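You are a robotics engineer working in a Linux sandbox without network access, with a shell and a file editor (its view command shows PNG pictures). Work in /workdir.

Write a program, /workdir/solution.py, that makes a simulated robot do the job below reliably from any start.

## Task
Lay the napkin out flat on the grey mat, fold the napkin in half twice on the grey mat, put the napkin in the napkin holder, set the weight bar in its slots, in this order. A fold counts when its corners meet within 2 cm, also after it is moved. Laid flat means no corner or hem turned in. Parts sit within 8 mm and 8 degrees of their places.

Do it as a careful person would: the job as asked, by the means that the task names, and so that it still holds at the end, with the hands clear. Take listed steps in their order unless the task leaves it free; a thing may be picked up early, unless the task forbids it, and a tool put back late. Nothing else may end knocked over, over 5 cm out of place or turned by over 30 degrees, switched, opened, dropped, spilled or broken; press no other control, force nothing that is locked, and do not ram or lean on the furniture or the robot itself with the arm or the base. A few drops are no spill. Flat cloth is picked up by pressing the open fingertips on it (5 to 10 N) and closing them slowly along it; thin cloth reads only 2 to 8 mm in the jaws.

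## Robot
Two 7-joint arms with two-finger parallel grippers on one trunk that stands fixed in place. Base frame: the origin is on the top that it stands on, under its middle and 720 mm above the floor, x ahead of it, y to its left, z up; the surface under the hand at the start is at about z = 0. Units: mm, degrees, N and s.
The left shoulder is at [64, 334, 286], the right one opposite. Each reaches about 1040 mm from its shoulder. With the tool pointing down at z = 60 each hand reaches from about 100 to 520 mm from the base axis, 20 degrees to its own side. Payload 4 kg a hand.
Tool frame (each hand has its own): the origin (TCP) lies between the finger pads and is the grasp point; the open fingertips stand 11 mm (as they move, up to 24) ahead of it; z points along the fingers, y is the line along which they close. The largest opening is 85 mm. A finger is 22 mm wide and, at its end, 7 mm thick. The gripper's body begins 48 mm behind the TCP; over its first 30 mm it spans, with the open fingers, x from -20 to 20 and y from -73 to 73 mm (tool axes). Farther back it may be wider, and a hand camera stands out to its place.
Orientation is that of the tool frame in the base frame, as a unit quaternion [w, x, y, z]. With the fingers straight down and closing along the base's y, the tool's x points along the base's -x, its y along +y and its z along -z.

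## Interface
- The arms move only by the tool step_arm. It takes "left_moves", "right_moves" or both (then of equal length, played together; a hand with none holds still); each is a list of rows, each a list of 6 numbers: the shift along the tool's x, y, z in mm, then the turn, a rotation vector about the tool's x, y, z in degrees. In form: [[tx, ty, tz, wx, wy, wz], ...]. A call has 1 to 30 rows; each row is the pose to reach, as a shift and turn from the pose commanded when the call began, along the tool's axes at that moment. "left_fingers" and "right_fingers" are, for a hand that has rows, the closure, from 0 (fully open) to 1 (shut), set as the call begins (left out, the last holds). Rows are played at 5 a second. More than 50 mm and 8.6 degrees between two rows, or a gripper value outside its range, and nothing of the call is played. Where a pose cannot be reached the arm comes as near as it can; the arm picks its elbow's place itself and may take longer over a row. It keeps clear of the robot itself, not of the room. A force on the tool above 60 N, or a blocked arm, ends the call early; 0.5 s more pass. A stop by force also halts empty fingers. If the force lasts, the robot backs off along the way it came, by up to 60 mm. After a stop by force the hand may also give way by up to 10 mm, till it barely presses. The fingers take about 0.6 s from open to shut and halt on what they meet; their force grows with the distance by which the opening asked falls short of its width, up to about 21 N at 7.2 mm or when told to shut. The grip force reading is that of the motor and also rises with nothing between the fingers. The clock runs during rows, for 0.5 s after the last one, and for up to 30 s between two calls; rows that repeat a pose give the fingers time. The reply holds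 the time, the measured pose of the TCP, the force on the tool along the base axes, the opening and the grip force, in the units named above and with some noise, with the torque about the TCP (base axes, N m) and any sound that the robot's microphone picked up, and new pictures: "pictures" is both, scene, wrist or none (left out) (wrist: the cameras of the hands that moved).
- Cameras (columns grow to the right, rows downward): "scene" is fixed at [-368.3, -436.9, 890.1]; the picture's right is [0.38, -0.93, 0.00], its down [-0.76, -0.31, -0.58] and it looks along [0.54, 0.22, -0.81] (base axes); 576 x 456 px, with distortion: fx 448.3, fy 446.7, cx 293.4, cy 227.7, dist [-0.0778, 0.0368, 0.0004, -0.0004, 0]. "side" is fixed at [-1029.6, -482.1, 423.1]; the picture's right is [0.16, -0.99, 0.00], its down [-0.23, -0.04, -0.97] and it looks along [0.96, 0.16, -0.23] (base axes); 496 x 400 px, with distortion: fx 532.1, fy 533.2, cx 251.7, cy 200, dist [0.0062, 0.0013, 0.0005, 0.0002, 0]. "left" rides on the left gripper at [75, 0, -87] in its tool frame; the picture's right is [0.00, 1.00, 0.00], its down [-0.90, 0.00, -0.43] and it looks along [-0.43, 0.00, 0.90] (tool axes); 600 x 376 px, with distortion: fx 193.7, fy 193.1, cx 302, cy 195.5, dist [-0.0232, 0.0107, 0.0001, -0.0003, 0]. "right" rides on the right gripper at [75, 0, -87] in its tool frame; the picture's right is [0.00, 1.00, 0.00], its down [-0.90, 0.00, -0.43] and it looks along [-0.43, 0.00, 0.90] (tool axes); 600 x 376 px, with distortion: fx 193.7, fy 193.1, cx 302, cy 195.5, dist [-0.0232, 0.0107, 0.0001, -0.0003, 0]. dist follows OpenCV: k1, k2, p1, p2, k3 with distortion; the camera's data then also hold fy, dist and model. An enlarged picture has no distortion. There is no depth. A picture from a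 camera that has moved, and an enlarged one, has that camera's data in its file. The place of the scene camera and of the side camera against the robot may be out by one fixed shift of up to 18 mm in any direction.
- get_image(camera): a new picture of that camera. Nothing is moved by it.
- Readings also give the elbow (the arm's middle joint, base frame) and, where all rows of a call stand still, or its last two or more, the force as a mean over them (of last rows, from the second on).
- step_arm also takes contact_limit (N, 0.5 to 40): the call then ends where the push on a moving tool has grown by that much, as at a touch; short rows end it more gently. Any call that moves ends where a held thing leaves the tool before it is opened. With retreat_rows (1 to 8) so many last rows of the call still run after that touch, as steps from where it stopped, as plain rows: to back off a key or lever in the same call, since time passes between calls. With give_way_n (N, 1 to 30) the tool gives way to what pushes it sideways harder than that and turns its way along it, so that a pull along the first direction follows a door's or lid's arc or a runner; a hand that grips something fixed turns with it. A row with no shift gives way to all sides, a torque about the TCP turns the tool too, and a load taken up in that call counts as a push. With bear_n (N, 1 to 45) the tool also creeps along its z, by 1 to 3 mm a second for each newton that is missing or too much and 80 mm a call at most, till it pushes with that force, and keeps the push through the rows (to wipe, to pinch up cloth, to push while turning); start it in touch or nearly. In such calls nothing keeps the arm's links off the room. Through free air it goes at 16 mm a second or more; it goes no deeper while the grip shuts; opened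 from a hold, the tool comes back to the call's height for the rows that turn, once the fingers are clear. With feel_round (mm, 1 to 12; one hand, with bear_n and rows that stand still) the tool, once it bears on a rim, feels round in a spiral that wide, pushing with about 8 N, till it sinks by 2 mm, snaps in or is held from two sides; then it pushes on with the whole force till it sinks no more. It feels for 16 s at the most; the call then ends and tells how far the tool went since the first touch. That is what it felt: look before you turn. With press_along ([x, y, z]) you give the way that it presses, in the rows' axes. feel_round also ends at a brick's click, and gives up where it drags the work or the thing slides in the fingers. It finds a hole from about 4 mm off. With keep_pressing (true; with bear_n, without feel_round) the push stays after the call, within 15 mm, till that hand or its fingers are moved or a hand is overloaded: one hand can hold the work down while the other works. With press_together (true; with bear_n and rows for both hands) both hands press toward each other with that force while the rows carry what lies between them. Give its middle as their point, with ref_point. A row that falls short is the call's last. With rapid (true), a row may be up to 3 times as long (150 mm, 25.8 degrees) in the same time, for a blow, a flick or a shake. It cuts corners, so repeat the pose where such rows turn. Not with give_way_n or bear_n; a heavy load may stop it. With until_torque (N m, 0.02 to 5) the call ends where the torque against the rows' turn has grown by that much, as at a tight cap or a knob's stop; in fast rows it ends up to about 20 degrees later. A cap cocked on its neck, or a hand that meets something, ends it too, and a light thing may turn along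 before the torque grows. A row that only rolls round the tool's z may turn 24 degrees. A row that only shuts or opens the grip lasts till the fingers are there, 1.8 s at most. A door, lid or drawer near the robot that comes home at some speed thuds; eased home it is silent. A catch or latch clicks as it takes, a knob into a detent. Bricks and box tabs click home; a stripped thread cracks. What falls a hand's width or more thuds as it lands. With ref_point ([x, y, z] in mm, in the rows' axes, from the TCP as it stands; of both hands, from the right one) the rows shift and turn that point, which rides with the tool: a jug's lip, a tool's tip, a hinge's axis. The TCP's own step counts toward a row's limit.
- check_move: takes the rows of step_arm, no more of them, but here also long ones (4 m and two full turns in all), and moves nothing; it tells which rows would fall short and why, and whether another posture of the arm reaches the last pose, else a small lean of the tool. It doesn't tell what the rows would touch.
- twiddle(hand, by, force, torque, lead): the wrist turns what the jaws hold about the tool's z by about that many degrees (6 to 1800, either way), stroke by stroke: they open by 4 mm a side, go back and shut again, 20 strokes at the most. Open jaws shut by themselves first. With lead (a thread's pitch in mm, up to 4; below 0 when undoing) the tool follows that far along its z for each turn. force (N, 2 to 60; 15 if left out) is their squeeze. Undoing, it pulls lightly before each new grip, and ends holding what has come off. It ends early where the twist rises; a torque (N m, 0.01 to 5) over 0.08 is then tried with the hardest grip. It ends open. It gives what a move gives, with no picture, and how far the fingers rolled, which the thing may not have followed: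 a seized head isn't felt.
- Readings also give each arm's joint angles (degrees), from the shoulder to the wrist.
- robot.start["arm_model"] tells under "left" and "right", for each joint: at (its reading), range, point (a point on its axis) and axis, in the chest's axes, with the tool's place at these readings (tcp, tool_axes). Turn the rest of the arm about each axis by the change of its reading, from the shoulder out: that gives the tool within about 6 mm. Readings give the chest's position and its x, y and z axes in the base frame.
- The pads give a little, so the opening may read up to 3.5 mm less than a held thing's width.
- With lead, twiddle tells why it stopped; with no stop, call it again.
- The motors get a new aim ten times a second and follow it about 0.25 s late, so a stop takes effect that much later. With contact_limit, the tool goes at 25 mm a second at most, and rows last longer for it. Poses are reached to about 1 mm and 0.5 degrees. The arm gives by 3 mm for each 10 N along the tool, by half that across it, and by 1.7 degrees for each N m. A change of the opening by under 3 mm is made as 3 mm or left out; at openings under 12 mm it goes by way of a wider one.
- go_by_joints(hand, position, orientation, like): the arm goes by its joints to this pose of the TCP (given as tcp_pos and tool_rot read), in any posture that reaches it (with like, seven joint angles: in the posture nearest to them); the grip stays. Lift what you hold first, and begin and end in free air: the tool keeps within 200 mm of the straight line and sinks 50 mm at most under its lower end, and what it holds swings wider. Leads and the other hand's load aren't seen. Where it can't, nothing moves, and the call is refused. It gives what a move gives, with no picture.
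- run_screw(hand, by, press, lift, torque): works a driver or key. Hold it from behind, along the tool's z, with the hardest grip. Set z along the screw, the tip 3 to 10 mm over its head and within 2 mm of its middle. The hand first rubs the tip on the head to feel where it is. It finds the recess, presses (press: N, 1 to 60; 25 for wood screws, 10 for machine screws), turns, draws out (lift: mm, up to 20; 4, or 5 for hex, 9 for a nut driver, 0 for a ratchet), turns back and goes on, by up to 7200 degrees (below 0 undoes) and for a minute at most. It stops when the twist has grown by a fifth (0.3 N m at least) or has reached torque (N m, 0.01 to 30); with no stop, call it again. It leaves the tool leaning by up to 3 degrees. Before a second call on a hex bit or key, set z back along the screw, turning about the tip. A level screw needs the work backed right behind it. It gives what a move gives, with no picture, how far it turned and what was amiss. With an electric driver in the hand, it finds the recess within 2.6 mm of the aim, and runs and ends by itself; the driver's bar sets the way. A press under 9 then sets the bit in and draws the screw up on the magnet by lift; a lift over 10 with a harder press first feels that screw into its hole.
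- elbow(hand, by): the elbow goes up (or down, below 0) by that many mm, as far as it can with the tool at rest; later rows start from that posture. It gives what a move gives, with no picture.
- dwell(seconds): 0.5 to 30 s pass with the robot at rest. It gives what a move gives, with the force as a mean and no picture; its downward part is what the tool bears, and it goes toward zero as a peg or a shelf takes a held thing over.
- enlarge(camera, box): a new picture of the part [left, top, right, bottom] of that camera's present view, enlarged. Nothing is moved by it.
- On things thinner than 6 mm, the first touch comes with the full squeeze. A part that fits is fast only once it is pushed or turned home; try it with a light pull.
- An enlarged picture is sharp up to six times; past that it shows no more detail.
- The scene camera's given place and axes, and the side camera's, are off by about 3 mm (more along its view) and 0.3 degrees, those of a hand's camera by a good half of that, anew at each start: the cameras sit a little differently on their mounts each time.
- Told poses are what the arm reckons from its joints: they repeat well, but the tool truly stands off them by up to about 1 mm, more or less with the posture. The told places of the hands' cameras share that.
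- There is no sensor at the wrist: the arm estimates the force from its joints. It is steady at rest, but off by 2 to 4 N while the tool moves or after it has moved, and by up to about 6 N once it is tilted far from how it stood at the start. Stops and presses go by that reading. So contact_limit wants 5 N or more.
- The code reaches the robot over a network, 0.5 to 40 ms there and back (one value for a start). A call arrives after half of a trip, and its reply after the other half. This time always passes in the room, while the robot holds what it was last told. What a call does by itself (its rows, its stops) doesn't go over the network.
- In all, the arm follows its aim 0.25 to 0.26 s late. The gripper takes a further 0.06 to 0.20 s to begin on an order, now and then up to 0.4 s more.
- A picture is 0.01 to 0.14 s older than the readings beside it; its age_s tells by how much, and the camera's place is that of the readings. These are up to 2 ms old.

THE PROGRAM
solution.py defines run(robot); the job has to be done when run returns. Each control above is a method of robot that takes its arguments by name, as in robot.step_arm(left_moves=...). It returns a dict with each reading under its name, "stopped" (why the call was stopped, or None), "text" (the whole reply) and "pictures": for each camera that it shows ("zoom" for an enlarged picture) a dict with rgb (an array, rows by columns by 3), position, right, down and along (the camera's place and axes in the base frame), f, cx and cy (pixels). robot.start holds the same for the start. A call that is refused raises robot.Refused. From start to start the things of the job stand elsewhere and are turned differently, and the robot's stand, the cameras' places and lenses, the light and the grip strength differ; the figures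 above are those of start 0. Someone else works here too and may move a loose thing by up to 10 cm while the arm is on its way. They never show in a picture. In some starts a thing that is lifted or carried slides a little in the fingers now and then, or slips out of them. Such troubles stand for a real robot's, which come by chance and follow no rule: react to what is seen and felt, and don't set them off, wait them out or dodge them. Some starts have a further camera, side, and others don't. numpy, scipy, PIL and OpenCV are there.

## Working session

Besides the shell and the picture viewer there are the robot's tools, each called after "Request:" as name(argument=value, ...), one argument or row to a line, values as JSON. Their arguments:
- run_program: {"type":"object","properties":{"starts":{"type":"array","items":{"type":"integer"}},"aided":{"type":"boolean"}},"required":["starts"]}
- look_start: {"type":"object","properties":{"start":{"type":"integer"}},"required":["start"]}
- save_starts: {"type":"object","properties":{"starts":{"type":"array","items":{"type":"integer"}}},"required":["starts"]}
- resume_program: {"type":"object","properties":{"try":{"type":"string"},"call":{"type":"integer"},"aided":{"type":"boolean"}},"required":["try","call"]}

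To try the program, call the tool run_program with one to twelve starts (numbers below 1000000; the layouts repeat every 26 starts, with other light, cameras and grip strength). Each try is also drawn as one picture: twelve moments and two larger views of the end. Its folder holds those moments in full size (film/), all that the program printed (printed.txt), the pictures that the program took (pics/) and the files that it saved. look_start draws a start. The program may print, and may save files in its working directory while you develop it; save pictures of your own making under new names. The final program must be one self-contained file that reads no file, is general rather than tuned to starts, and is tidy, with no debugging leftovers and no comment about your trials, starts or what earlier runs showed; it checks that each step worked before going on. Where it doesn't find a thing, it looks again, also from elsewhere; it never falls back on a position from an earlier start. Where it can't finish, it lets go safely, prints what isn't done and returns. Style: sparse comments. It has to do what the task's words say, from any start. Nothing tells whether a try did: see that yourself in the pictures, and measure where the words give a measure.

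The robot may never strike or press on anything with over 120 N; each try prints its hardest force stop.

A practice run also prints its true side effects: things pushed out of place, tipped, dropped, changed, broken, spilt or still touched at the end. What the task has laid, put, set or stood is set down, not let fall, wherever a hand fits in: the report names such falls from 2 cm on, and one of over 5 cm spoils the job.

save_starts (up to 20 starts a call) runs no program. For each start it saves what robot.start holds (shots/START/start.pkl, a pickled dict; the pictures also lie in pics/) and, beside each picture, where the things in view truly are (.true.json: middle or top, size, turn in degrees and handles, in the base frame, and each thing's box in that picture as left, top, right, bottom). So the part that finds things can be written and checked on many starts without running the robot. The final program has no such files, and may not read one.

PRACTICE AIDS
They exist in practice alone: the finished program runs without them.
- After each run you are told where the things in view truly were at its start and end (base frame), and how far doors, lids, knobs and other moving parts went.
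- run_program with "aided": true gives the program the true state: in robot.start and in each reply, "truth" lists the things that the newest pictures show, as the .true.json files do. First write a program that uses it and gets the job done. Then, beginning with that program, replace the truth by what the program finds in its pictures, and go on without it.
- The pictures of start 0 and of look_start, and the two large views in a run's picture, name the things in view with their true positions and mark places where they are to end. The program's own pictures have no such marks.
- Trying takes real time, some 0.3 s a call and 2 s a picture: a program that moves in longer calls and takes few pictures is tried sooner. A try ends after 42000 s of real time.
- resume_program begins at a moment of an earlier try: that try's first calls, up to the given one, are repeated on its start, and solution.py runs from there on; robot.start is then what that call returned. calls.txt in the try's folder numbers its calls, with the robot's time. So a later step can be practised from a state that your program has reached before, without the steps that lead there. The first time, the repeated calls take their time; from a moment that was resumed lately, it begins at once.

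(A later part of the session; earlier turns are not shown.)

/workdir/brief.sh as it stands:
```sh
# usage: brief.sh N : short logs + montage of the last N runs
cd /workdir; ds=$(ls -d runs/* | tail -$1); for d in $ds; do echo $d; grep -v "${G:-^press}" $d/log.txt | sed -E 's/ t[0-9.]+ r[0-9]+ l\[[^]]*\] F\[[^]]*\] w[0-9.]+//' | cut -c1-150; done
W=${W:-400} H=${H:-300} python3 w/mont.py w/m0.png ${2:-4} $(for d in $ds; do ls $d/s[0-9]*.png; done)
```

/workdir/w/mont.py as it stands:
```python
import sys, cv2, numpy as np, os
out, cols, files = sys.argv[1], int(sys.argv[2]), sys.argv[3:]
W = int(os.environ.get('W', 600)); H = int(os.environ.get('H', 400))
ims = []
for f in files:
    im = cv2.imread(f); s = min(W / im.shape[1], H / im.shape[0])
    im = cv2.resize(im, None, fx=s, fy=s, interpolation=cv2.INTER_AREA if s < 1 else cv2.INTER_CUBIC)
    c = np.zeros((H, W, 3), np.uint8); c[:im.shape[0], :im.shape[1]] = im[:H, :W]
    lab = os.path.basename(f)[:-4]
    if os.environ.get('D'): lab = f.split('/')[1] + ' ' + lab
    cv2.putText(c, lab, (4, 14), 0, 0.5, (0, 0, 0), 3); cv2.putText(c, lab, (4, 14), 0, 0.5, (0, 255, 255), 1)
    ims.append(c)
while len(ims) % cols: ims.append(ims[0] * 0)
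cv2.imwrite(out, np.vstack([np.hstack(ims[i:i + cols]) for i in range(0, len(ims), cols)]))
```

```bash
cd /workdir && W=330 H=330 sh brief.sh 1 6
```

```text
runs/062_start12
run:6            r[200,-600,201] F[-1,1,1] w50.4 | [[209,-657,5],[190,-657,16],[207,-648,7],[207,-654,6]] 0.25 35.0
look:7           r[191,-570,268] F[-2,-2,-2] w0.0 | [[209,-657,5],[190,-657,16],[207,-648,7],[207,-654,6]] 0.25 35.0
   LOCATE HOLDER z20 score 0.52 [  99.9 -579.3] 0.00
look:3           r[120,-580,168] F[-1,-3,-1] w0.0 | [[209,-657,5],[190,-657,16],[207,-648,7],[207,-654,6]] 0.25 35.0
   LOCATE HOLDER z20 score 0.45 [  99.7 -580.3] 0.00
look:1           r[146,-580,197] F[0,-2,-2] w0.0 | [[209,-657,5],[190,-657,16],[207,-648,7],[207,-654,6]] 0.25 35.0
   TRAY middle [ 103.4 -574.6] turn 5.3 len [186.0, 182.0, 182.0, 181.0] truth [106.0, -577.0, 8.0]
hover:13         r[194,-644,75] F[-2,0,1] w22.0 | [[209,-657,5],[190,-657,16],[207,-648,7],[207,-654,6]] 0.25 35.0
   CORNER [ 206. -655.] ([208.1, -659.7], 88, -175)
one_finger:1     r[197,-647,45] F[0,-2,0] w22.0 | [[209,-657,5],[190,-657,16],[207,-648,7],[207,-654,6]] 0.25 35.0
one_finger:1     r[201,-648,18] F[-2,2,10] w13.6 | [[209,-657,5],[190,-657,16],[207,-648,7],[207,-654,6]] 0.25 35.0
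one_finger:1     r[206,-647,19] F[0,1,11] w7.2 | [[209,-657,5],[190,-657,16],[207,-648,7],[207,-654,6]] 0.25 35.0
rise:1           r[205,-646,30] F[0,-1,0] w7.6 | [[209,-657,5],[190,-656,16],[207,-648,7],[207,-654,6]] 0.25 35.0
tuck:2           r[203,-654,33] F[1,0,1] w0.0 | [[209,-657,5],[190,-656,16],[207,-648,7],[207,-654,6]] 0.25 35.0
rise:2           r[202,-653,71] F[0,-1,0] w0.0 | [[209,-657,5],[190,-657,16],[207,-648,7],[207,-654,6]] 0.25 35.0
look:13          r[147,-581,198] F[1,-1,0] w0.0 | [[209,-657,5],[190,-657,16],[207,-648,7],[207,-654,6]] 0.25 35.0
   TRAY middle [ 102.7 -574.1] turn 5.2 len [186.0, 182.0, 181.0, 184.0] truth [106.0, -577.0, 8.0]
hover:3          r[103,-573,75] F[1,-1,-1] w84.8 | [[209,-657,5],[190,-657,16],[207,-648,7],[207,-654,6]] 0.25 35.0
drag:1           r[99,-579,-2] F[1,1,6] w86.0 | [[209,-657,5],[183,-664,15],[207,-649,7],[207,-655,6]] 0.26 35.0
drag:2           r[129,-580,60] F[0,1,-1] w84.8 | [[209,-657,5],[184,-664,15],[207,-649,7],[207,-655,6]] 0.26 35.0
look:4           r[146,-580,198] F[1,-2,-1] w0.0 | [[209,-657,5],[184,-664,15],[207,-649,7],[207,-655,6]] 0.26 35.0
   TRAY middle [ 102.3 -577.1] turn 4.5 len [186.0, 183.0, 176.0, 182.0] truth [106.0, -578.0, 8.0]
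hover:3          r[101,-576,75] F[0,-2,1] w85.2 | [[209,-657,5],[184,-664,15],[207,-649,7],[207,-655,6]] 0.26 35.0
drag:1           r[99,-579,-1] F[0,2,6] w85.6 | [[209,-657,5],[176,-670,15],[201,-654,7],[206,-655,6]] 0.26 34.0
drag:2           r[128,-580,59] F[-1,-1,-2] w85.2 | [[209,-657,5],[178,-671,14],[201,-654,7],[206,-655,6]] 0.26 34.0
look:4           r[146,-580,198] F[0,-2,0] w0.0 | [[209,-657,5],[178,-671,14],[201,-654,7],[206,-655,6]] 0.26 34.0
   TRAY middle [ 100.3 -578.8] turn 3.5 len [185.0, 186.0, 170.0, 185.0] truth [105.0, -579.0, 8.0]
look:5           r[350,-561,248] F[-1,-2,-1] w0.0 | [[209,-657,5],[178,-671,14],[201,-654,7],[206,-655,6]] 0.26 34.0
   LOCATE BAR z10 score 0.25 [ 278.3 -508.9] 93.00
set_bar:5        r[295,-508,81] F[2,0,0] w49.6 | [[209,-657,5],[178,-671,14],[201,-654,7],[206,-655,6]] 0.26 34.0
   LOCATE BAR z10 score 0.33 [ 278.1 -509.1] 93.00
set_bar:4        r[274,-510,16] F[1,0,0] w49.6 | [[209,-657,5],[178,-671,14],[201,-654,7],[206,-655,6]] 0.26 34.0
set_bar:1        r[274,-510,16] F[1,-1,0] w24.8 | [[209,-657,5],[178,-671,14],[201,-654,7],[206,-655,6]] 0.26 34.0
set_bar:2        r[275,-509,36] F[1,-2,-1] w24.8 | [[209,-657,5],[178,-671,14],[201,-654,7],[206,-655,6]] 0.26 34.0
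   LOCATE BAR z30 score 0.35 [ 279.2 -508. ] 92.75
set_bar:10       r[95,-582,65] F[0,-2,-1] w24.8 | [[209,-657,5],[178,-671,14],[201,-654,7],[206,-655,6]] 0.26 34.0
set_bar:6        r[95,-581,34] F[1,-1,0] w24.8 | [[209,-657,5],[178,-671,14],[201,-654,7],[206,-655,6]] 0.26 34.0 STOP stopped in row 6 (right hand): 
set_bar:1        r[95,-581,34] F[0,-1,1] w50.0 | [[209,-657,5],[178,-671,14],[201,-654,7],[206,-655,6]] 0.26 34.0
set_bar:3        r[94,-582,126] F[1,-2,-1] w50.0 | [[209,-657,5],[178,-671,14],[201,-654,7],[206,-655,6]] 0.26 34.0
look:4           r[120,-454,167] F[-1,-3,-1] w0.0 | [[209,-657,5],[178,-671,14],[201,-654,7],[206,-655,6]] 0.26 34.0
   LOCATE BAR_END z28 score 0.19 [ 100.  -457.3] 90.00
look:6           r[121,-706,167] F[1,-1,1] w0.0 | [[209,-657,5],[178,-671,14],[201,-654,7],[206,-655,6]] 0.26 34.0
   LOCATE BAR_END z28 score 0.44 [ 100.  -706.3] 90.25
True
[{'name': 'weight bar', 'centre': [100.0, -581.0, 35.0], 'size': [256.0, 28.0, 34.0], 'yaw': 90.0, 'tilt': 0, 'foot_top_z': [18.0, 52.0]}]
```

View /workdir/w/m0.png

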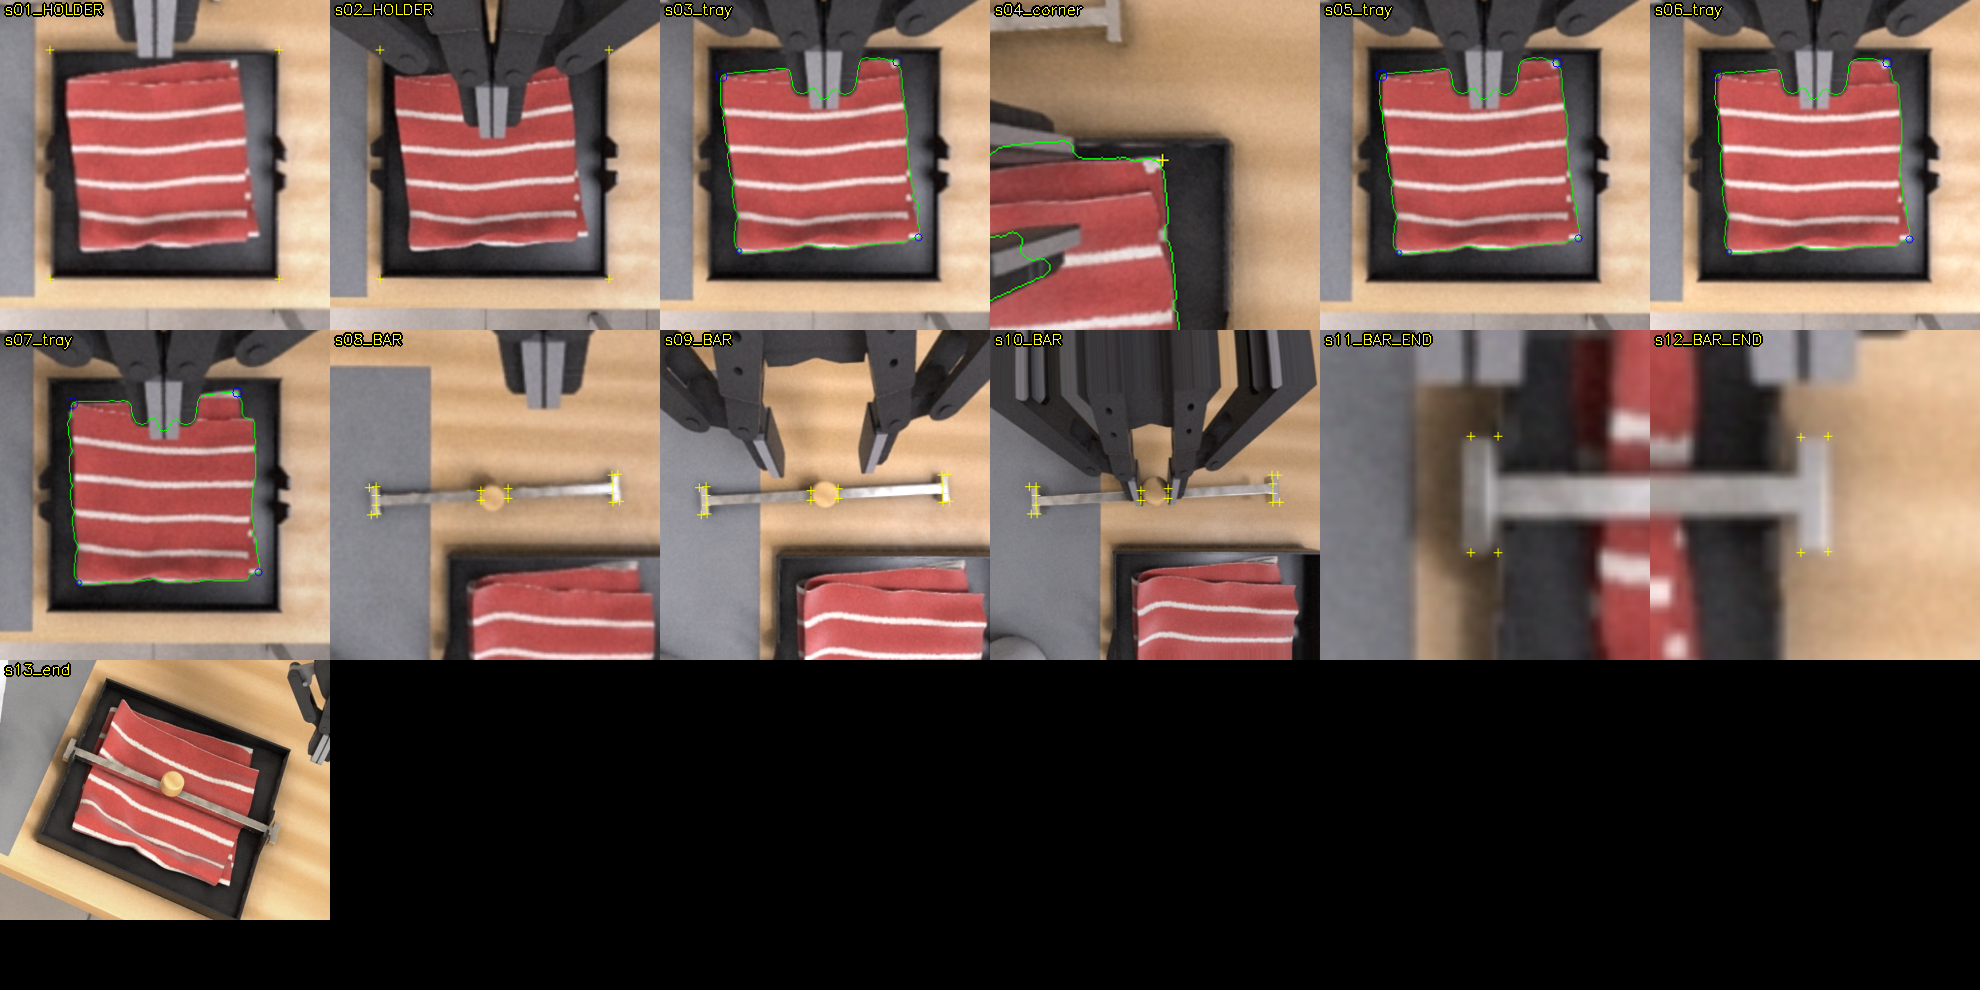

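```bash
cd /workdir; cat src/a_core.py; cat src/b_see.py
```

```text
"""Lay a napkin flat, fold it twice, put it in its holder and set the weight bar on it."""
from itertools import combinations

import cv2
import numpy as np
from scipy.spatial.transform import Rotation

HANDS = ('left', 'right')
TIP = 24.0                                 # shut fingertips ahead of the TCP
WRIST = 333.0                              # wrist behind the shut fingertips
CAMERA = np.array([75.0, 0.0, -87.0])      # hand camera in the tool frame
OPENING = 85.0
BASES = {'left': np.array([60.0, 330.0]), 'right': np.array([60.0, -330.0])}
BASE_RADIUS = 46.0                         # of the arms' feet and of the trunk's foot
HOVER = 75.0

SIDE = 375.0                               # of the napkin
MAT = [(0, 230, 260)]                      # shapes seen from above, as boxes: offset, half length, half width
HOLDER = [(0, 117.5, 117.5)]
BAR = [(-68, 54, 5), (68, 54, 5), (-124.7, 3.3, 14), (124.7, 3.3, 14)]
BAR_END = [(0, 3.3, 14)]
KNOB = [(0, 11, 11)]
RIM, POSTS = 20.0, 42.0                    # heights of the holder


class Failed(Exception):
    pass


def unit(v):
    v = np.asarray(v, float)
    return v / max(np.linalg.norm(v), 1e-9)


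def heading(v):
    return float(np.degrees(np.arctan2(v[1], v[0])))


def direction(degrees):
    return np.array([np.cos(np.radians(degrees)), np.sin(np.radians(degrees))])


def left_of(v):
    return np.array([-v[1], v[0]])


def wrap(degrees, low, period=180.0):
    return (degrees - low) % period + low


def at(p, z):
    return np.array([p[0], p[1], z], float)


def tool(yaw, toward=180.0, lean=0.0):
    """Fingers down, closing along the heading yaw + 90, their tips swung to the heading `toward`."""
    axis = at(-left_of(direction(toward)), 0)
    turn = Rotation.from_rotvec(axis * lean, degrees=True) * Rotation.from_euler('z', yaw, degrees=True)
    return turn.as_matrix() @ np.diag([-1.0, 1.0, -1.0])


def slanted(yaw=0.0):
    """The tool leaning so that its camera looks straight down."""
    return tool(yaw, yaw + 180, 25)


def reachable(hand, p, yaw, free=False):
    """The most upright tool that reaches p; unless free, it leans only about its closing axis."""
    out = np.asarray(p[:2]) - BASES[hand]
    back = unit(out) if free else direction(yaw) * np.sign(direction(yaw) @ out)
    for lean in range(0, 41):
        if np.linalg.norm(out + back * WRIST * np.sin(np.radians(lean))) > 268:
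            return tool(yaw, heading(-back), lean)
    return None


def touch_height(R, opening):
    """Height of the shut fingertips' place at which the fingers meet the table."""
    drawn_back = np.interp(opening, [0, 40, 50, 65, 85], [0, 0, 1.5, 5, 12])
    return 11 * abs(R[2, 0]) + (7 + opening / 2) * abs(R[2, 1]) + drawn_back * R[2, 2]


class Arms:
    """Moves the hands; a pose is (place of the shut fingertips, rotation matrix)."""

    def __init__(self, robot):
        self.robot = robot
        self.now = robot.start

    def pose(self, hand):
        w, x, y, z = self.now[hand + '_tool_rot']
        R = Rotation.from_quat([x, y, z, w]).as_matrix()
        return np.array(self.now[hand + '_tcp_pos'], float) + TIP * R[:, 2], R

    def tip(self, hand):
        return self.pose(hand)[0]

    def width(self, hand):
        return self.now[hand + '_grip_width']

    def force(self, hand):
        return np.array(self.now[hand + '_wrist_force'], float)

    def step(self, rows, opening=None, **options):
        for hand, moves in rows.items():
            options[hand + '_moves'] = moves
            if opening is not None:
                options[hand + '_fingers'] = float(1 - opening / OPENING)
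        self.now = self.robot.step_arm(**options)
        return not self.now['stopped']

    def stay(self, hands, rows=1, **options):
        return self.step({hand: [[0.0] * 6] * rows for hand in hands}, **options)

    def move(self, routes, pace=44.0, **options):
        """Takes each hand through its list of poses, in step with the other. False if it was stopped."""
        paths = {hand: [self.pose(hand)] for hand in routes}
        for leg in range(max(map(len, routes.values()))):
            legs, count = {}, 1
            for hand, route in routes.items():
                p0, R0 = paths[hand][-1]
                p1, R1 = route[min(leg, len(route) - 1)]
                turn = Rotation.from_matrix(R0.T @ R1).as_rotvec()
                legs[hand] = p0, p1 - p0, R0, turn
                count = max(count, np.linalg.norm(p1 - p0) / pace, np.degrees(np.linalg.norm(turn)) / 7.8)
            count = int(np.ceil(count))
            for hand, (p0, shift, R0, turn) in legs.items():
                paths[hand] += [(p0 + shift * k / count, R0 @ Rotation.from_rotvec(turn * k / count).as_matrix())
                                for k in range(1, count + 1)]
        total = len(next(iter(paths.values())))
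        for first in range(1, total, 30):
            rows = {hand: self.rows(hand, path[first:first + 30]) for hand, path in paths.items()}
            if not self.step(rows, **options):
                return False
        return True

    def rows(self, hand, path):
        p0, R0 = self.pose(hand)
        return [[*map(float, R0.T @ (p - TIP * R[:, 2] - p0 + TIP * R0[:, 2])),
                 *map(float, Rotation.from_matrix(R0.T @ R).as_rotvec(degrees=True))] for p, R in path]

    def shift(self, shifts, **options):
        return self.move({hand: [(self.tip(hand) + d, self.pose(hand)[1])] for hand, d in shifts.items()}, **options)


def camera_pose(place, R):
    return np.asarray(place, float) - R @ CAMERA + TIP * R[:, 2], R


def project(picture, points):
    axes = np.array([picture['right'], picture['down'], picture['along']], float)
    q = (np.asarray(points, float) - picture['position']) @ axes.T
    x, y = (q[..., i] / np.maximum(q[..., 2], 1e-3) for i in (0, 1))
    if picture.get('dist') is not None:
        k1, k2, p1, p2, k3 = picture['dist']
        r2 = np.minimum(x * x + y * y, 6.0)
        k = 1 + r2 * (k1 + r2 * (k2 + r2 * k3))
        x, y = (x * k + 2 * p1 * x * y + p2 * (r2 + 2 * x * x), y * k + p1 * (r2 + 2 * y * y) + 2 * p2 * x * y)
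    return np.stack([picture['cx'] + picture['f'] * x, picture['cy'] + picture.get('fy', picture['f']) * y], -1)


def disc(radius):
    return cv2.getStructuringElement(cv2.MORPH_ELLIPSE, (2 * int(radius) + 1,) * 2)


def opened(mask, radius):
    return cv2.morphologyEx(mask.astype(np.uint8), cv2.MORPH_OPEN, disc(radius)) > 0


def closed(mask, radius):
    return cv2.morphologyEx(mask.astype(np.uint8), cv2.MORPH_CLOSE, disc(radius)) > 0


def grown(mask, radius):
    return cv2.dilate(mask.astype(np.uint8), disc(radius)) > 0


def largest(mask):
    count, labels, stats, _ = cv2.connectedComponentsWithStats(mask.astype(np.uint8))
    return labels == 1 + np.argmax(stats[1:, cv2.CC_STAT_AREA]) if count > 1 else mask


class Plan:
    """A picture redrawn as seen from straight above, on a level plane; rows run along x, columns along y."""

    def __init__(self, picture, low, high, z=0.0, cell=1.5):
        self.low, self.cell = np.array(low, float), cell
        x, y = np.meshgrid(np.arange(low[0], high[0], cell), np.arange(low[1], high[1], cell), indexing='ij')
        self.xy = np.stack([x, y], -1)
        uv = project(picture, np.stack([x, y, np.full_like(x, z)], -1)).astype(np.float32)
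        height, width = picture['rgb'].shape[:2]
        self.uv = uv
        self.seen = (uv > 1).all(-1) & (uv < [width - 2, height - 2]).all(-1)
        self.rgb = cv2.remap(np.asarray(picture['rgb'], np.float32), uv[..., 0], uv[..., 1], cv2.INTER_LINEAR,
                             borderMode=cv2.BORDER_REPLICATE) + 4

    def outline(self, mask):
        contours, _ = cv2.findContours(mask.astype(np.uint8), cv2.RETR_EXTERNAL, cv2.CHAIN_APPROX_NONE)
        return max(contours, key=len)[:, 0, ::-1] * self.cell + self.low

    def wood(self):
        """About one on the wooden top, about zero on everything grey, black or red."""
        yellow = cv2.GaussianBlur(self.rgb[..., 1] - self.rgb[..., 2], (0, 0), 0.7)
        low, high = np.percentile(yellow[self.seen], (15, 92))
        return np.clip((yellow - low) / max(high - low, 10), 0, 0.8) / 0.8

    def match(self, values, boxes, yaws, where=True):
        """Score, place and heading at which a shape stands out best; a box is (offset, half length, half width)."""
        half = int((max(np.hypot(abs(offset) + a, b) for offset, a, b in boxes) + 10) / self.cell)
        grid = np.stack(np.mgrid[-half:half + 1, -half:half + 1], -1).astype(np.float32) * self.cell
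        best = (-np.inf, None, None)
        for yaw in yaws:
            u, v = grid @ direction(yaw), grid @ left_of(direction(yaw))
            inside = np.max([np.minimum(a - abs(u - offset), b - abs(v)) for offset, a, b in boxes], 0)
            shape = np.clip(inside / self.cell + 0.5, 0, 1).astype(np.float32)
            kernel = shape - cv2.GaussianBlur(shape, (0, 0), 5 / self.cell)
            score = cv2.filter2D(values.astype(np.float32), -1, kernel / (kernel * shape).sum())
            score = np.where(where, score, -1)
            index = np.unravel_index(np.argmax(score), score.shape)
            if score[index] > best[0]:
                best = float(score[index]), self.xy[index].copy(), float(yaw)
        return best

    def corner(self, mask, guess, outward, reach=45.0):
        """The mask's corner near a guess and the directions of its two hems, the clockwise one first."""
        contours, _ = cv2.findContours(mask.astype(np.uint8), cv2.RETR_EXTERNAL, cv2.CHAIN_APPROX_NONE)
        points = np.concatenate([np.zeros((0, 2))] + [c[:, 0, ::-1] for c in contours if len(c) > 80])
        points = points * self.cell + self.low
        near = points[np.linalg.norm(points - guess, axis=1) < reach]
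        if len(near) < 20:
            return None
        tip = near[np.argmax(near @ outward)]
        away = np.linalg.norm(points - tip, axis=1)
        lines = []
        for side in (1, -1):
            hem = points[(away > 7) & (away < 36) & (side * (points - tip) @ left_of(outward) > 0)]
            if len(hem) < 10:
                return None
            line = cv2.fitLine(hem.astype(np.float32), cv2.DIST_HUBER, 1.0, 0.01, 0.01)[:, 0].astype(float)
            lines.append((line[2:], line[:2] * np.sign(line[:2] @ (line[2:] - tip))))
        (a, u), (b, v) = lines
        if abs(u @ v) > 0.6:
            return None
        crossing = a + np.linalg.solve(np.array([u, -v]).T, b - a)[0] * u
        return (crossing if np.linalg.norm(crossing - tip) < 8 else tip), u, v

    def red(self):
        r, g, b = np.log(cv2.GaussianBlur(self.rgb, (0, 0), 0.7)).transpose(2, 0, 1)
        return (r + b - 2 * g > 0.26) & (r - g > 0.3) & (r > np.log(35)) & self.seen

    def cloth(self):
        """The red cloth together with its light stripes."""
        red = opened(self.red(), 1)
        r, _, b = cv2.GaussianBlur(self.rgb, (0, 0), 0.7).transpose(2, 0, 1).copy()
        spread = 6 / self.cell
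        shade = cv2.GaussianBlur(r * red, (0, 0), spread) / (cv2.GaussianBlur(red.astype(np.float32), (0, 0), spread) + 1e-6)
        stripes = b > 1.2 * cv2.morphologyEx(b, cv2.MORPH_OPEN, disc(10 / self.cell))
        stripes &= grown(red, 10 / self.cell) & self.seen & (b > 0.62 * r) & (r > 0.88 * shade)
        return opened(closed(red | stripes, 4.5 / self.cell), 4.5 / self.cell)


def solid(plan):
    return 1 - plan.wood()


def slender(plan):
    return cv2.morphologyEx(plan.wood(), cv2.MORPH_BLACKHAT, disc(10 / plan.cell))


def locate(picture, feature, boxes, z, low, high, yaws):
    """Finds a shape whose middle lies between two points, at first roughly and then finely."""
    size = max(np.hypot(abs(offset) + a, b) for offset, a, b in boxes) + 20
    for cell in (2.0, 0.8):
        plan = Plan(picture, np.subtract(low, size), np.add(high, size), z, cell)
        where = ((plan.xy >= low) & (plan.xy <= high)).all(-1)
        score, place, yaw = plan.match(feature(plan), boxes, yaws, where)
        low, high, yaws = place - 5, place + 5, yaw + np.arange(-1.5, 1.6, 0.25)
    return score, place, yaw


def polygon_area(points):
    x, y = points[..., 0], points[..., 1]
    return (x * np.roll(y, -1, -1) - y * np.roll(x, -1, -1)).sum(-1) / 2


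class Cloth:
    """The napkin's outline. Corners go near-left, near-right, far-right, far-left; side i starts at corner i."""

    def __init__(self, plan, mask):
        self.outline = plan.outline(mask)
        if polygon_area(self.outline) < 0:
            self.outline = self.outline[::-1]
        self.area = polygon_area(self.outline)
        self.contour = self.outline.astype(np.float32)
        hull = cv2.approxPolyDP(cv2.convexHull(self.contour), 2.0, True)[:, 0].astype(float)
        if len(hull) < 4:
            hull = cv2.convexHull(self.contour)[:, 0].astype(float)
        fours = hull[np.array(list(combinations(range(len(hull)), 4)))]
        four = fours[np.argmax(np.abs(polygon_area(fours)))]
        if polygon_area(four) < 0:
            four = four[::-1]
        sides = np.array([unit(v) for v in np.roll(four, -1, 0) - four])
        self.corners = np.roll(four, -np.argmax(np.roll(sides[:, 1], 2) - sides[:, 1]), 0)
        self.lengths = np.linalg.norm(np.roll(self.corners, -1, 0) - self.corners, axis=1)
        self.centre = self.corners.mean(0)
        self.square = np.array([self.sharp_corner(i) for i in range(4)])
        near_left, near_right, far_right, far_left = self.square
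        self.far = unit(far_left + far_right - near_left - near_right - left_of(far_left + near_left - far_right - near_right))

    def measures(self, width, depth, slack, fill):
        """Whether the outline is a rectangle of about that size."""
        diagonals = np.linalg.norm(self.corners[:2] - self.corners[2:], axis=1)
        return (np.all(np.abs(self.lengths - [width, depth] * 2) < slack) and np.ptp(diagonals) < 2 * slack
                and self.area > fill * width * depth)

    def middle(self):
        moments = cv2.moments(self.contour)
        return np.array([moments['m10'], moments['m01']]) / moments['m00']

    def side_points(self, i):
        a, b = (np.argmin(np.linalg.norm(self.outline - self.corners[k % 4], axis=1)) for k in (i, i + 1))
        return np.roll(self.outline, -a, 0)[:(b - a) % len(self.outline) + 1]

    def sharp_corner(self, i):
        """Where the two hems that meet at a corner cross."""
        lines = []
        for side in (i - 1, i):
            points = self.side_points(side)
            away = np.linalg.norm(points - self.corners[i], axis=1)
            points = points[(away > 10) & (away < 60)].astype(np.float32)
            if len(points) < 5:
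                return self.corners[i]
            lines.append(cv2.fitLine(points, cv2.DIST_HUBER, 1.5, 0.01, 0.01)[:, 0].astype(float))
        a, b = lines
        t = np.linalg.lstsq(np.array([a[:2], -b[:2]]).T, b[2:] - a[2:], rcond=1e-2)[0]
        crossing = a[2:] + t[0] * a[:2]
        return crossing if np.linalg.norm(crossing - self.corners[i]) < 15 else self.corners[i]

    def depth(self, p):
        """How far p lies inside the outline."""
        return cv2.pointPolygonTest(self.contour, (float(p[0]), float(p[1])), True)

    def inside(self, p, depth):
        """The first point from p toward the middle that lies so deep inside the outline."""
        way = unit(self.centre - p)
        for t in np.arange(0, np.linalg.norm(self.centre - p), 2.0):
            if self.depth(p + t * way) >= depth:
                return p + t * way
        return self.centre

    def hem(self, corner, side, reach=70.0):
        """The direction in which a side leaves one of its corners."""
        points = self.side_points(side)
        near = np.linalg.norm(points - self.corners[corner], axis=1) < reach
        return unit(points[near].mean(0) - self.corners[corner])
```

```bash
cd /workdir; cat src/c_job.py
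```

```text
class Hands(Arms):
    """What the fingers can do with cloth. Goals map a hand to (place on the table, rotation matrix)."""

    def hover(self, goals, opening=None, height=HOVER):
        self.move({hand: [(at(p, height), R)] for hand, (p, R) in goals.items()}, opening=opening, pictures='wrist')

    def rise(self, hands, height=HOVER, **options):
        self.move({hand: [(at(self.tip(hand), height), self.pose(hand)[1])] for hand in hands}, **options)

    def press(self, goals, opening, force=8.0, level=0.0):
        """Sets the fingertips down; gives the height at which each hand found the cloth."""
        self.move({hand: [(at(p, level + z + touch_height(R, opening)), R) for z in (25, 1.5)]
                   for hand, (p, R) in goals.items()}, pace=25)
        for _ in range(5):
            self.stay(goals, 2, bear_n=force)
            if all(-self.force(hand) @ self.pose(hand)[1][:, 2] > force - 2.5 for hand in goals):
                break
        return {hand: self.tip(hand)[2] - touch_height(R, opening) for hand, (_, R) in goals.items()}

    def glide(self, goals, opening, floors, **options):
        self.move({hand: [(at(p, floors[hand] + touch_height(R, opening)), R)] for hand, (p, R) in goals.items()},
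                  opening=opening, **options)

    def drag(self, starts, ends, opening=0, level=0.0, pace=20):
        """Presses on the cloth and slides it."""
        self.glide(ends, opening, self.press(starts, opening, level=level), pace=pace)
        self.shift({hand: -70 * self.pose(hand)[1][:, 2] for hand in ends})

    def pinch(self, goals, opening):
        """Gathers a ridge of cloth in each hand."""
        self.press(goals, opening)
        self.stay(goals, 1, bear_n=8.0, opening=0)
        self.check_grip(goals)

    def check_grip(self, hands):
        if any(self.width(hand) < 1.3 for hand in hands):
            raise Failed('the napkin is not in the fingers')

    def one_finger(self, posts, way, yaws, openings, gap, level=0.0):
        """One finger of each hand stands at its post, pressing, while the other moves just above the table."""
        def goals(opening):
            lean = np.degrees(np.arcsin(gap / (opening + 7)))
            return {hand: (p + opening / 2 * way, tool(yaws[hand], heading(way), lean)) for hand, p in posts.items()}
        self.move({hand: [(at(p, 45), R)] for hand, (p, R) in goals(openings[0]).items()}, opening=openings[0])
        floors = self.press(goals(openings[0]), openings[0], 7.0, level)
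        for opening in openings[1:]:
            self.glide(goals(opening), opening, floors)

    def corner(self, hand, guess, outward, level=0.0):
        """A corner of the napkin in the hand's newest picture."""
        plan = Plan(self.now['pictures'][hand], guess - 110, guess + 110, level + 1.5, 0.75)
        found = plan.corner(plan.cloth(), guess, unit(outward))
        if found is None:
            raise Failed('a corner of the napkin is not where it was expected')
        return found[0]


class Edge:
    """The side of the napkin that the hands work on: its outward direction, and each hand's end and yaw."""

    def __init__(self, out, sides, yaws):
        self.out, self.sides, self.yaws = out, sides, yaws

    def goals(self, corners, ahead, inset, lean=0.0):
        return {hand: (p + ahead * self.out - inset * self.sides[hand], tool(self.yaws[hand], heading(-self.out), lean))
                for hand, p in corners.items()}

    def corners(self, hands, guesses, level=0.0):
        return {hand: hands.corner(hand, p, self.out + self.sides[hand], level) for hand, p in guesses.items()}


class Job:
    def __init__(self, robot):
        self.robot = robot
        self.hands = Hands(robot)
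        self.cloth = self.mat = self.holder = None

    # Looking

    def look(self, place, R=slanted(), **options):
        self.hands.move({'right': [camera_pose(place, R)]}, pictures='wrist', **options)
        return self.hands.now['pictures']['right']

    def survey(self):
        """Takes both hands out of the way and looks down on the napkin."""
        hands = self.hands
        routes = {'left': [camera_pose((330, 110, 520), tool(90, 270, 25))], 'right': [camera_pose((400, -560, 400), slanted())]}
        if np.linalg.norm(hands.tip('left') - hands.tip('right')) < 260:
            for hand, away in (('left', (0, 130, 100)), ('right', (0, -160, 60))):
                routes[hand].insert(0, (hands.tip(hand) + away, hands.pose(hand)[1]))
        hands.move(routes, opening=OPENING)
        picture = self.robot.enlarge(camera='left', box=[120, 0, 480, 226])['pictures']['zoom']
        if self.mat is None:
            self.mat = locate(picture, solid, MAT, 0, (60, -330), (320, -30), range(-6, 7, 2))[1]
        self.plan = Plan(picture, (-40, -440), (720, 240), 2.0)
        self.cloth = Cloth(self.plan, largest(self.plan.cloth()))
        return self.cloth

    def find_holder(self):
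        low, high = (-20, -760), (330, -420)
        for place in ((170, -570, 400), (120, -640, 450), (240, -520, 450)):
            score, centre, yaw = locate(self.look(place, opening=0), solid, HOLDER, RIM, low, high, range(-20, 21, 2))
            if score > 0.3:
                self.holder = locate(self.look(at(centre, 300)), solid, HOLDER, RIM, centre - 12, centre + 12, [yaw])[1:]
                return
        raise Failed('the napkin holder was not found')

    # Laying flat

    def draw_out(self):
        """Drags the far side away from the robot, which brings the near hem within reach and straightens it."""
        cloth, ends = self.cloth, {}
        for hand, side in zip(HANDS, (1, -1)):
            end = cloth.outline[np.argmax(cloth.outline @ (0.6 * cloth.far + 0.8 * side * left_of(cloth.far)))]
            ends[hand] = cloth.inside(end, 20)
        half = min(np.linalg.norm(ends['left'] - ends['right']) + 40, SIDE - 50) / 2
        starts = {hand: (p, reachable(hand, p, 0, free=True)) for hand, p in ends.items()}
        self.hands.hover(starts, 0)
        self.hands.drag(starts, {hand: ((610, -90 + side * half), tool(0)) for hand, side in zip(HANDS, (1, -1))})

    def shake_out(self):
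        """Hangs the napkin by its near corners and lays it down toward the robot."""
        hands, cloth = self.hands, self.cloth
        opening, along, inside = 42, 31, 16
        goals = {}
        for hand, corner, turn in (('left', 0, 1), ('right', 1, -1)):
            hem = cloth.hem(corner, 0)
            p = cloth.corners[corner] + along * hem + inside * turn * left_of(hem)
            goals[hand] = p, reachable(hand, p, wrap(heading(hem) + 90, -90))
        half = SIDE / 2 - along - 0.36 * opening
        hands.hover(goals, opening)
        hands.press(goals, opening)
        span = hands.tip('right') - hands.tip('left')
        slack = np.linalg.norm(span) / 2 - half
        if slack > 3:
            way = at(unit(span[:2]), 0) * slack
            hands.shift({'left': way, 'right': -way}, pace=10, bear_n=8.0)
        hands.stay(goals, 1, bear_n=8.0, opening=0)
        hands.check_grip(HANDS)
        start = (hands.tip('left') + hands.tip('right'))[:2] / 2

        def route(*stations):
            return {hand: [((x, -90 + side * half, z), tool(0, 180, lean)) for x, z, lean in stations]
                    for hand, side in zip(HANDS, (1, -1))}
        hands.shift({hand: (15, 0, 40) for hand in HANDS}, pace=20)
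        hands.check_grip(HANDS)
        hands.move(route((start[0] + 70, 170, 0), (480, 400, 0)), pace=35)
        hands.move(route((480, 320, 0), (320, 130, 20), (185, 30, 33), (125, 12, 33)), pace=30)
        hands.stay(HANDS, 1, opening=opening)
        hands.shift({hand: (45, 0, 70) for hand in HANDS})

    def slide_home(self):
        """Draws the open napkin onto the mat, as near to the robot's feet as it fits."""
        cloth, hands = self.cloth, self.hands
        far, near_right = direction(-3), np.array([36.0, -277.0])
        targets = {'left': near_right + SIDE * left_of(far), 'right': near_right}
        tools = {'left': tool(0, 180, 25), 'right': tool(0, 222, 34)}
        starts, ends = {}, {}
        for hand, corner, side in (('left', 0, -1), ('right', 1, 1)):
            starts[hand] = cloth.square[corner] + 32 * cloth.far + 32 * side * left_of(cloth.far), tools[hand]
            ends[hand] = targets[hand] + 32 * far + 32 * side * left_of(far), tools[hand]
        hands.hover(starts, 0)
        hands.drag(starts, ends, pace=15)

    # Folding

    def plough(self, edge, corners, span, inset):
        """Takes two corners: one finger pins the cloth while the other pushes the hem up into a ridge."""
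        hands, opening = self.hands, span + 6
        hands.hover(edge.goals(corners, opening / 2 - span, inset, 1.8), opening)
        hands.pinch(edge.goals(edge.corners(hands, corners), opening / 2 - span, inset, 1.8), opening)

    def lay_on(self, edge, corners, short, inset):
        """Lets the held ridges go short of two corners, strokes them flat and tucks them up to the hem below."""
        hands = self.hands
        drops = {hand: p - short[hand] * edge.out for hand, p in corners.items()}
        hands.move({hand: [(at(p - 40 * edge.out, 52), R), (at(p, 16), R)]
                    for hand, (p, R) in edge.goals(drops, 0, inset).items()}, pace=22)
        hands.check_grip(HANDS)
        hands.stay(HANDS, 1, opening=OPENING)
        hands.rise(HANDS, 45)
        posts = {hand: p for hand, (p, _) in edge.goals(drops, -42, inset).items()}
        hands.one_finger(posts, edge.out, edge.yaws, (20, 40, 58, 72, OPENING), 3.5)
        hands.rise(HANDS, 45)
        self.tuck(edge, corners)

    def tuck(self, edge, corners, level=0.0):
        """Slides the top layer up to a finger that stands just outside the hems."""
        hands = self.hands
        hands.hover(edge.goals(corners, -10, 13), 22)
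        corners = edge.corners(hands, corners, level + 2)
        posts = {hand: p for hand, (p, _) in edge.goals(corners, 1.5, 13).items()}
        hands.one_finger(posts, -edge.out, edge.yaws, (22, 14, 7), 2.5, level)
        hands.rise(corners, 30 + level)
        hands.move({hand: [(at(p, 30 + level), R)] for hand, (p, R) in edge.goals(corners, -5, 7).items()}, opening=0)
        hands.press(edge.goals(corners, -5, 7), 0, level=level + 2)
        hands.rise(corners)

    def first_fold(self):
        """Hangs the napkin by its far corners, lays the free half down and the held half on top of it."""
        hands, span, inset, middle = self.hands, 30, 7.5, -107
        far = self.cloth.far
        edge = Edge(far, {'left': left_of(far), 'right': -left_of(far)}, dict.fromkeys(HANDS, heading(far) + 90))
        self.plough(edge, {'left': self.cloth.square[3], 'right': self.cloth.square[2]}, span, inset)
        edge = Edge(direction(0), {'left': direction(90), 'right': direction(270)}, dict.fromkeys(HANDS, 90))
        hem = self.mat[0] + MAT[0][1] - 4

        def route(*stations):
            return {hand: [((hem + x, middle + side[1] * (SIDE / 2 - inset - 1), z), tool(90, 180, lean))
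                           for x, z, lean in stations] for hand, side in edge.sides.items()}
        hands.shift({hand: (-10, 0, 40) for hand in HANDS}, pace=20)
        hands.check_grip(HANDS)
        hands.move(route((-8, 170, 0), (-8, 300, 0), (27, 372, 0)), pace=35)
        hands.move(route((2, 337, 0), (-58, 312, 0), (-148, 232, 12), (-238, 140, 24)), pace=28)
        hands.move(route((-178, 150, 12), (-118, 110, 0)), pace=28, pictures='wrist')
        corners = edge.corners(hands, {hand: np.array([hem, middle]) + side * SIDE / 2 for hand, side in edge.sides.items()})
        self.lay_on(edge, corners, dict.fromkeys(HANDS, span + 3), inset)

    def second_fold(self):
        """Carries the right end of the strip over onto its left end."""
        hands, span, inset = self.hands, 61, 10
        near_left, near_right, far_right, far_left = self.cloth.square
        onward = unit(far_left + near_left - far_right - near_right)
        turn = heading(onward) - 90
        sides, yaws = {'left': left_of(onward), 'right': -left_of(onward)}, {'left': turn, 'right': turn + 180}
        hands.move({'left': [((300, 0, 130), tool(45))], 'right': [((430, -330, 130), tool(110))]})
        self.plough(Edge(-onward, sides, yaws), {'left': near_right, 'right': far_right}, span, inset)
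        start = {hand: hands.tip(hand) for hand in HANDS}

        def route(*stations):
            return {hand: [(at(start[hand][:2] + along * onward, z), tool(yaws[hand])) for along, z in stations]
                    for hand in HANDS}
        hands.move(route((12, 40)), pace=20)
        hands.check_grip(HANDS)
        hands.move(route((45, 80), (125, 105), (170, 95)), pace=28, pictures='wrist')
        edge = Edge(onward, sides, yaws)
        corners = edge.corners(hands, {'left': near_left - 28 * onward, 'right': far_left - 28 * onward})
        self.lay_on(edge, corners, {'left': span + 20, 'right': span + 9}, inset)

    # Putting away

    def put_away(self):
        """Takes the napkin by the middle of its last fold and trails it over the holder's rim."""
        hands, cloth, bite, opening = self.hands, self.cloth, 22, 31
        self.find_holder()
        centre, yaw = self.holder
        inward = left_of(cloth.far)
        hands.move({'right': [((380, -400, 200), tool(90))]})
        hands.hover({'right': (cloth.centre - 80 * inward, tool(heading(inward) + 90))}, opening, 110)
        plan = Plan(hands.now['pictures']['right'], cloth.centre - 170, cloth.centre + 170, 10.0, 1.0)
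        outline = plan.outline(largest(plan.cloth())) - cloth.centre
        fold = cloth.centre + inward * (outline[np.abs(outline @ cloth.far) < 10] @ inward).min()
        grip = fold + (bite - opening / 2) * inward
        hands.pinch({'right': (grip, tool(heading(inward) + 90, heading(inward), 3))}, opening)
        R = tool(heading(inward) + 90)
        hands.move({'right': [(at(grip - 10 * inward, 50), R), (at(grip - 70 * inward, 90), R)]}, pace=25)
        hands.check_grip(['right'])

        def route(*stations):
            places = [centre + x * direction(yaw) + y * left_of(direction(yaw)) for x, y, _, _ in stations]
            return {'right': [(at(p, z), reachable('right', p, yaw + turn)) for p, (_, _, z, turn) in zip(places, stations)]}
        hands.move(route((240, 180, 90, 180), (238, 70, 90, 160), (205, -5, 90, 125)), pace=35)
        hands.move(route((140, -24, 90, 95), (70, -12, 85, 87), (-10, -2, 60, 90), (-70, 0, 26, 90)), pace=28)
        hands.check_grip(['right'])
        hands.stay(['right'], 1, opening=50)
        hands.rise(['right'], 110)

    def napkin_in_holder(self):
        centre, _ = self.holder
        picture = self.look(at(centre + [25, 0], 330), opening=0)
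        self.plan = Plan(picture, centre - 170, centre + 170, 12.0, 1.0)
        return Cloth(self.plan, largest(self.plan.cloth()))

    def tidy(self):
        """Evens the napkin's corners and slides it to the middle of the holder."""
        hands = self.hands
        centre, yaw = self.holder
        cloth = self.napkin_in_holder()
        edge = Edge(cloth.far, {'right': -left_of(cloth.far)}, {'right': heading(cloth.far) + 90})
        self.tuck(edge, {'right': cloth.square[2]}, 4.0)
        for _ in range(3):
            cloth = self.napkin_in_holder()
            middle, turn = cloth.middle(), heading(cloth.far)
            if np.linalg.norm(middle - centre) < 3.5 and abs(turn - yaw) < 4:
                return
            start = {'right': (middle, slanted(turn))}
            hands.hover(start, OPENING)
            hands.drag(start, {'right': (centre, slanted(yaw))}, OPENING, 7.0, 8)

    def find_bar(self):
        for place in ((330, -560, 380), (400, -640, 450), (330, -420, 450)):
            score, centre, yaw = locate(self.look(place, opening=0), slender, BAR, 10, (170, -800), (480, -300), range(0, 180, 2))
            if score > 0.08:
                return centre, yaw
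        raise Failed('the weight bar was not found')

    def sight_bar(self, centre, yaw, z, reach):
        picture = self.hands.now['pictures']['right']
        score, centre, yaw = locate(picture, slender, BAR, z, centre - reach, centre + reach, yaw + np.arange(-8, 9, 2))
        if score < 0.08:
            raise Failed('the weight bar is not where it was expected')
        return centre, yaw

    def set_bar(self):
        hands = self.hands

        def grasp(p, along, bottom):
            R = slanted(along - 90)
            return at(p, bottom + 24) + 9 * R[:, 2], R
        centre, along = self.find_bar()
        hands.move({'right': [grasp(centre + 20 * direction(along - 90), along, 65)]}, opening=50, pictures='wrist')
        centre, along = self.sight_bar(centre, along, 10, 40)
        hands.move({'right': [grasp(centre, along, 35), grasp(centre, along, 0)]}, pace=20)
        hands.stay(['right'], 1, opening=0)
        hands.move({'right': [grasp(centre, along, 20)]}, pace=15, pictures='wrist')
        if not 17 < hands.width('right') < 28:
            raise Failed('the weight bar is not in the fingers')
        seen, turned = self.sight_bar(centre, along, 30, 10)
        slots, yaw = self.holder
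        aim = yaw + 90 + along - turned
        place = slots + Rotation.from_euler('z', aim - along, degrees=True).apply(at(centre - seen, 0))[:2]
        hands.move({'right': [grasp(centre, along, POSTS + 8), grasp(place, aim, POSTS + 8)]}, pace=25)
        hands.move({'right': [grasp(place, aim, RIM - 4)]}, pace=6, contact_limit=6.0)
        hands.stay(['right'], 1, opening=50)
        hands.move({'right': [grasp(place, aim, 110)]})

    def bar_in_slots(self):
        centre, yaw = self.holder
        for side in (1, -1):
            end = centre + side * 124.7 * direction(yaw + 90)
            score, seen, _ = locate(self.look(at(end, 300), opening=0), solid, BAR_END, RIM + 8, end - 8, end + 8, [yaw + 90])
            if score < 0.15 or abs((seen - end) @ direction(yaw)) > 4:
                return False
        return True


def run(robot):
    job = Job(robot)
    folds = None
    for _ in range(12):
        cloth = job.survey()
        if folds == 2 and cloth.measures(SIDE / 2, SIDE / 2, 25, 0.85):
            job.put_away()
            job.tidy()
            job.set_bar()
            print('bar in slots', job.bar_in_slots())
            return
        if folds == 1 and cloth.measures(SIDE, SIDE / 2, 20, 0.9):
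            job.second_fold()
            folds = 2
        elif folds:
            print('fold failed')
            return
        elif not cloth.measures(SIDE, SIDE, 16, 0.955):
            if cloth.corners[:2, 0].mean() < 200:
                job.draw_out()
            else:
                job.shake_out()
        elif cloth.centre[0] > 245:
            job.slide_home()
        else:
            job.first_fold()
            folds = 1
```

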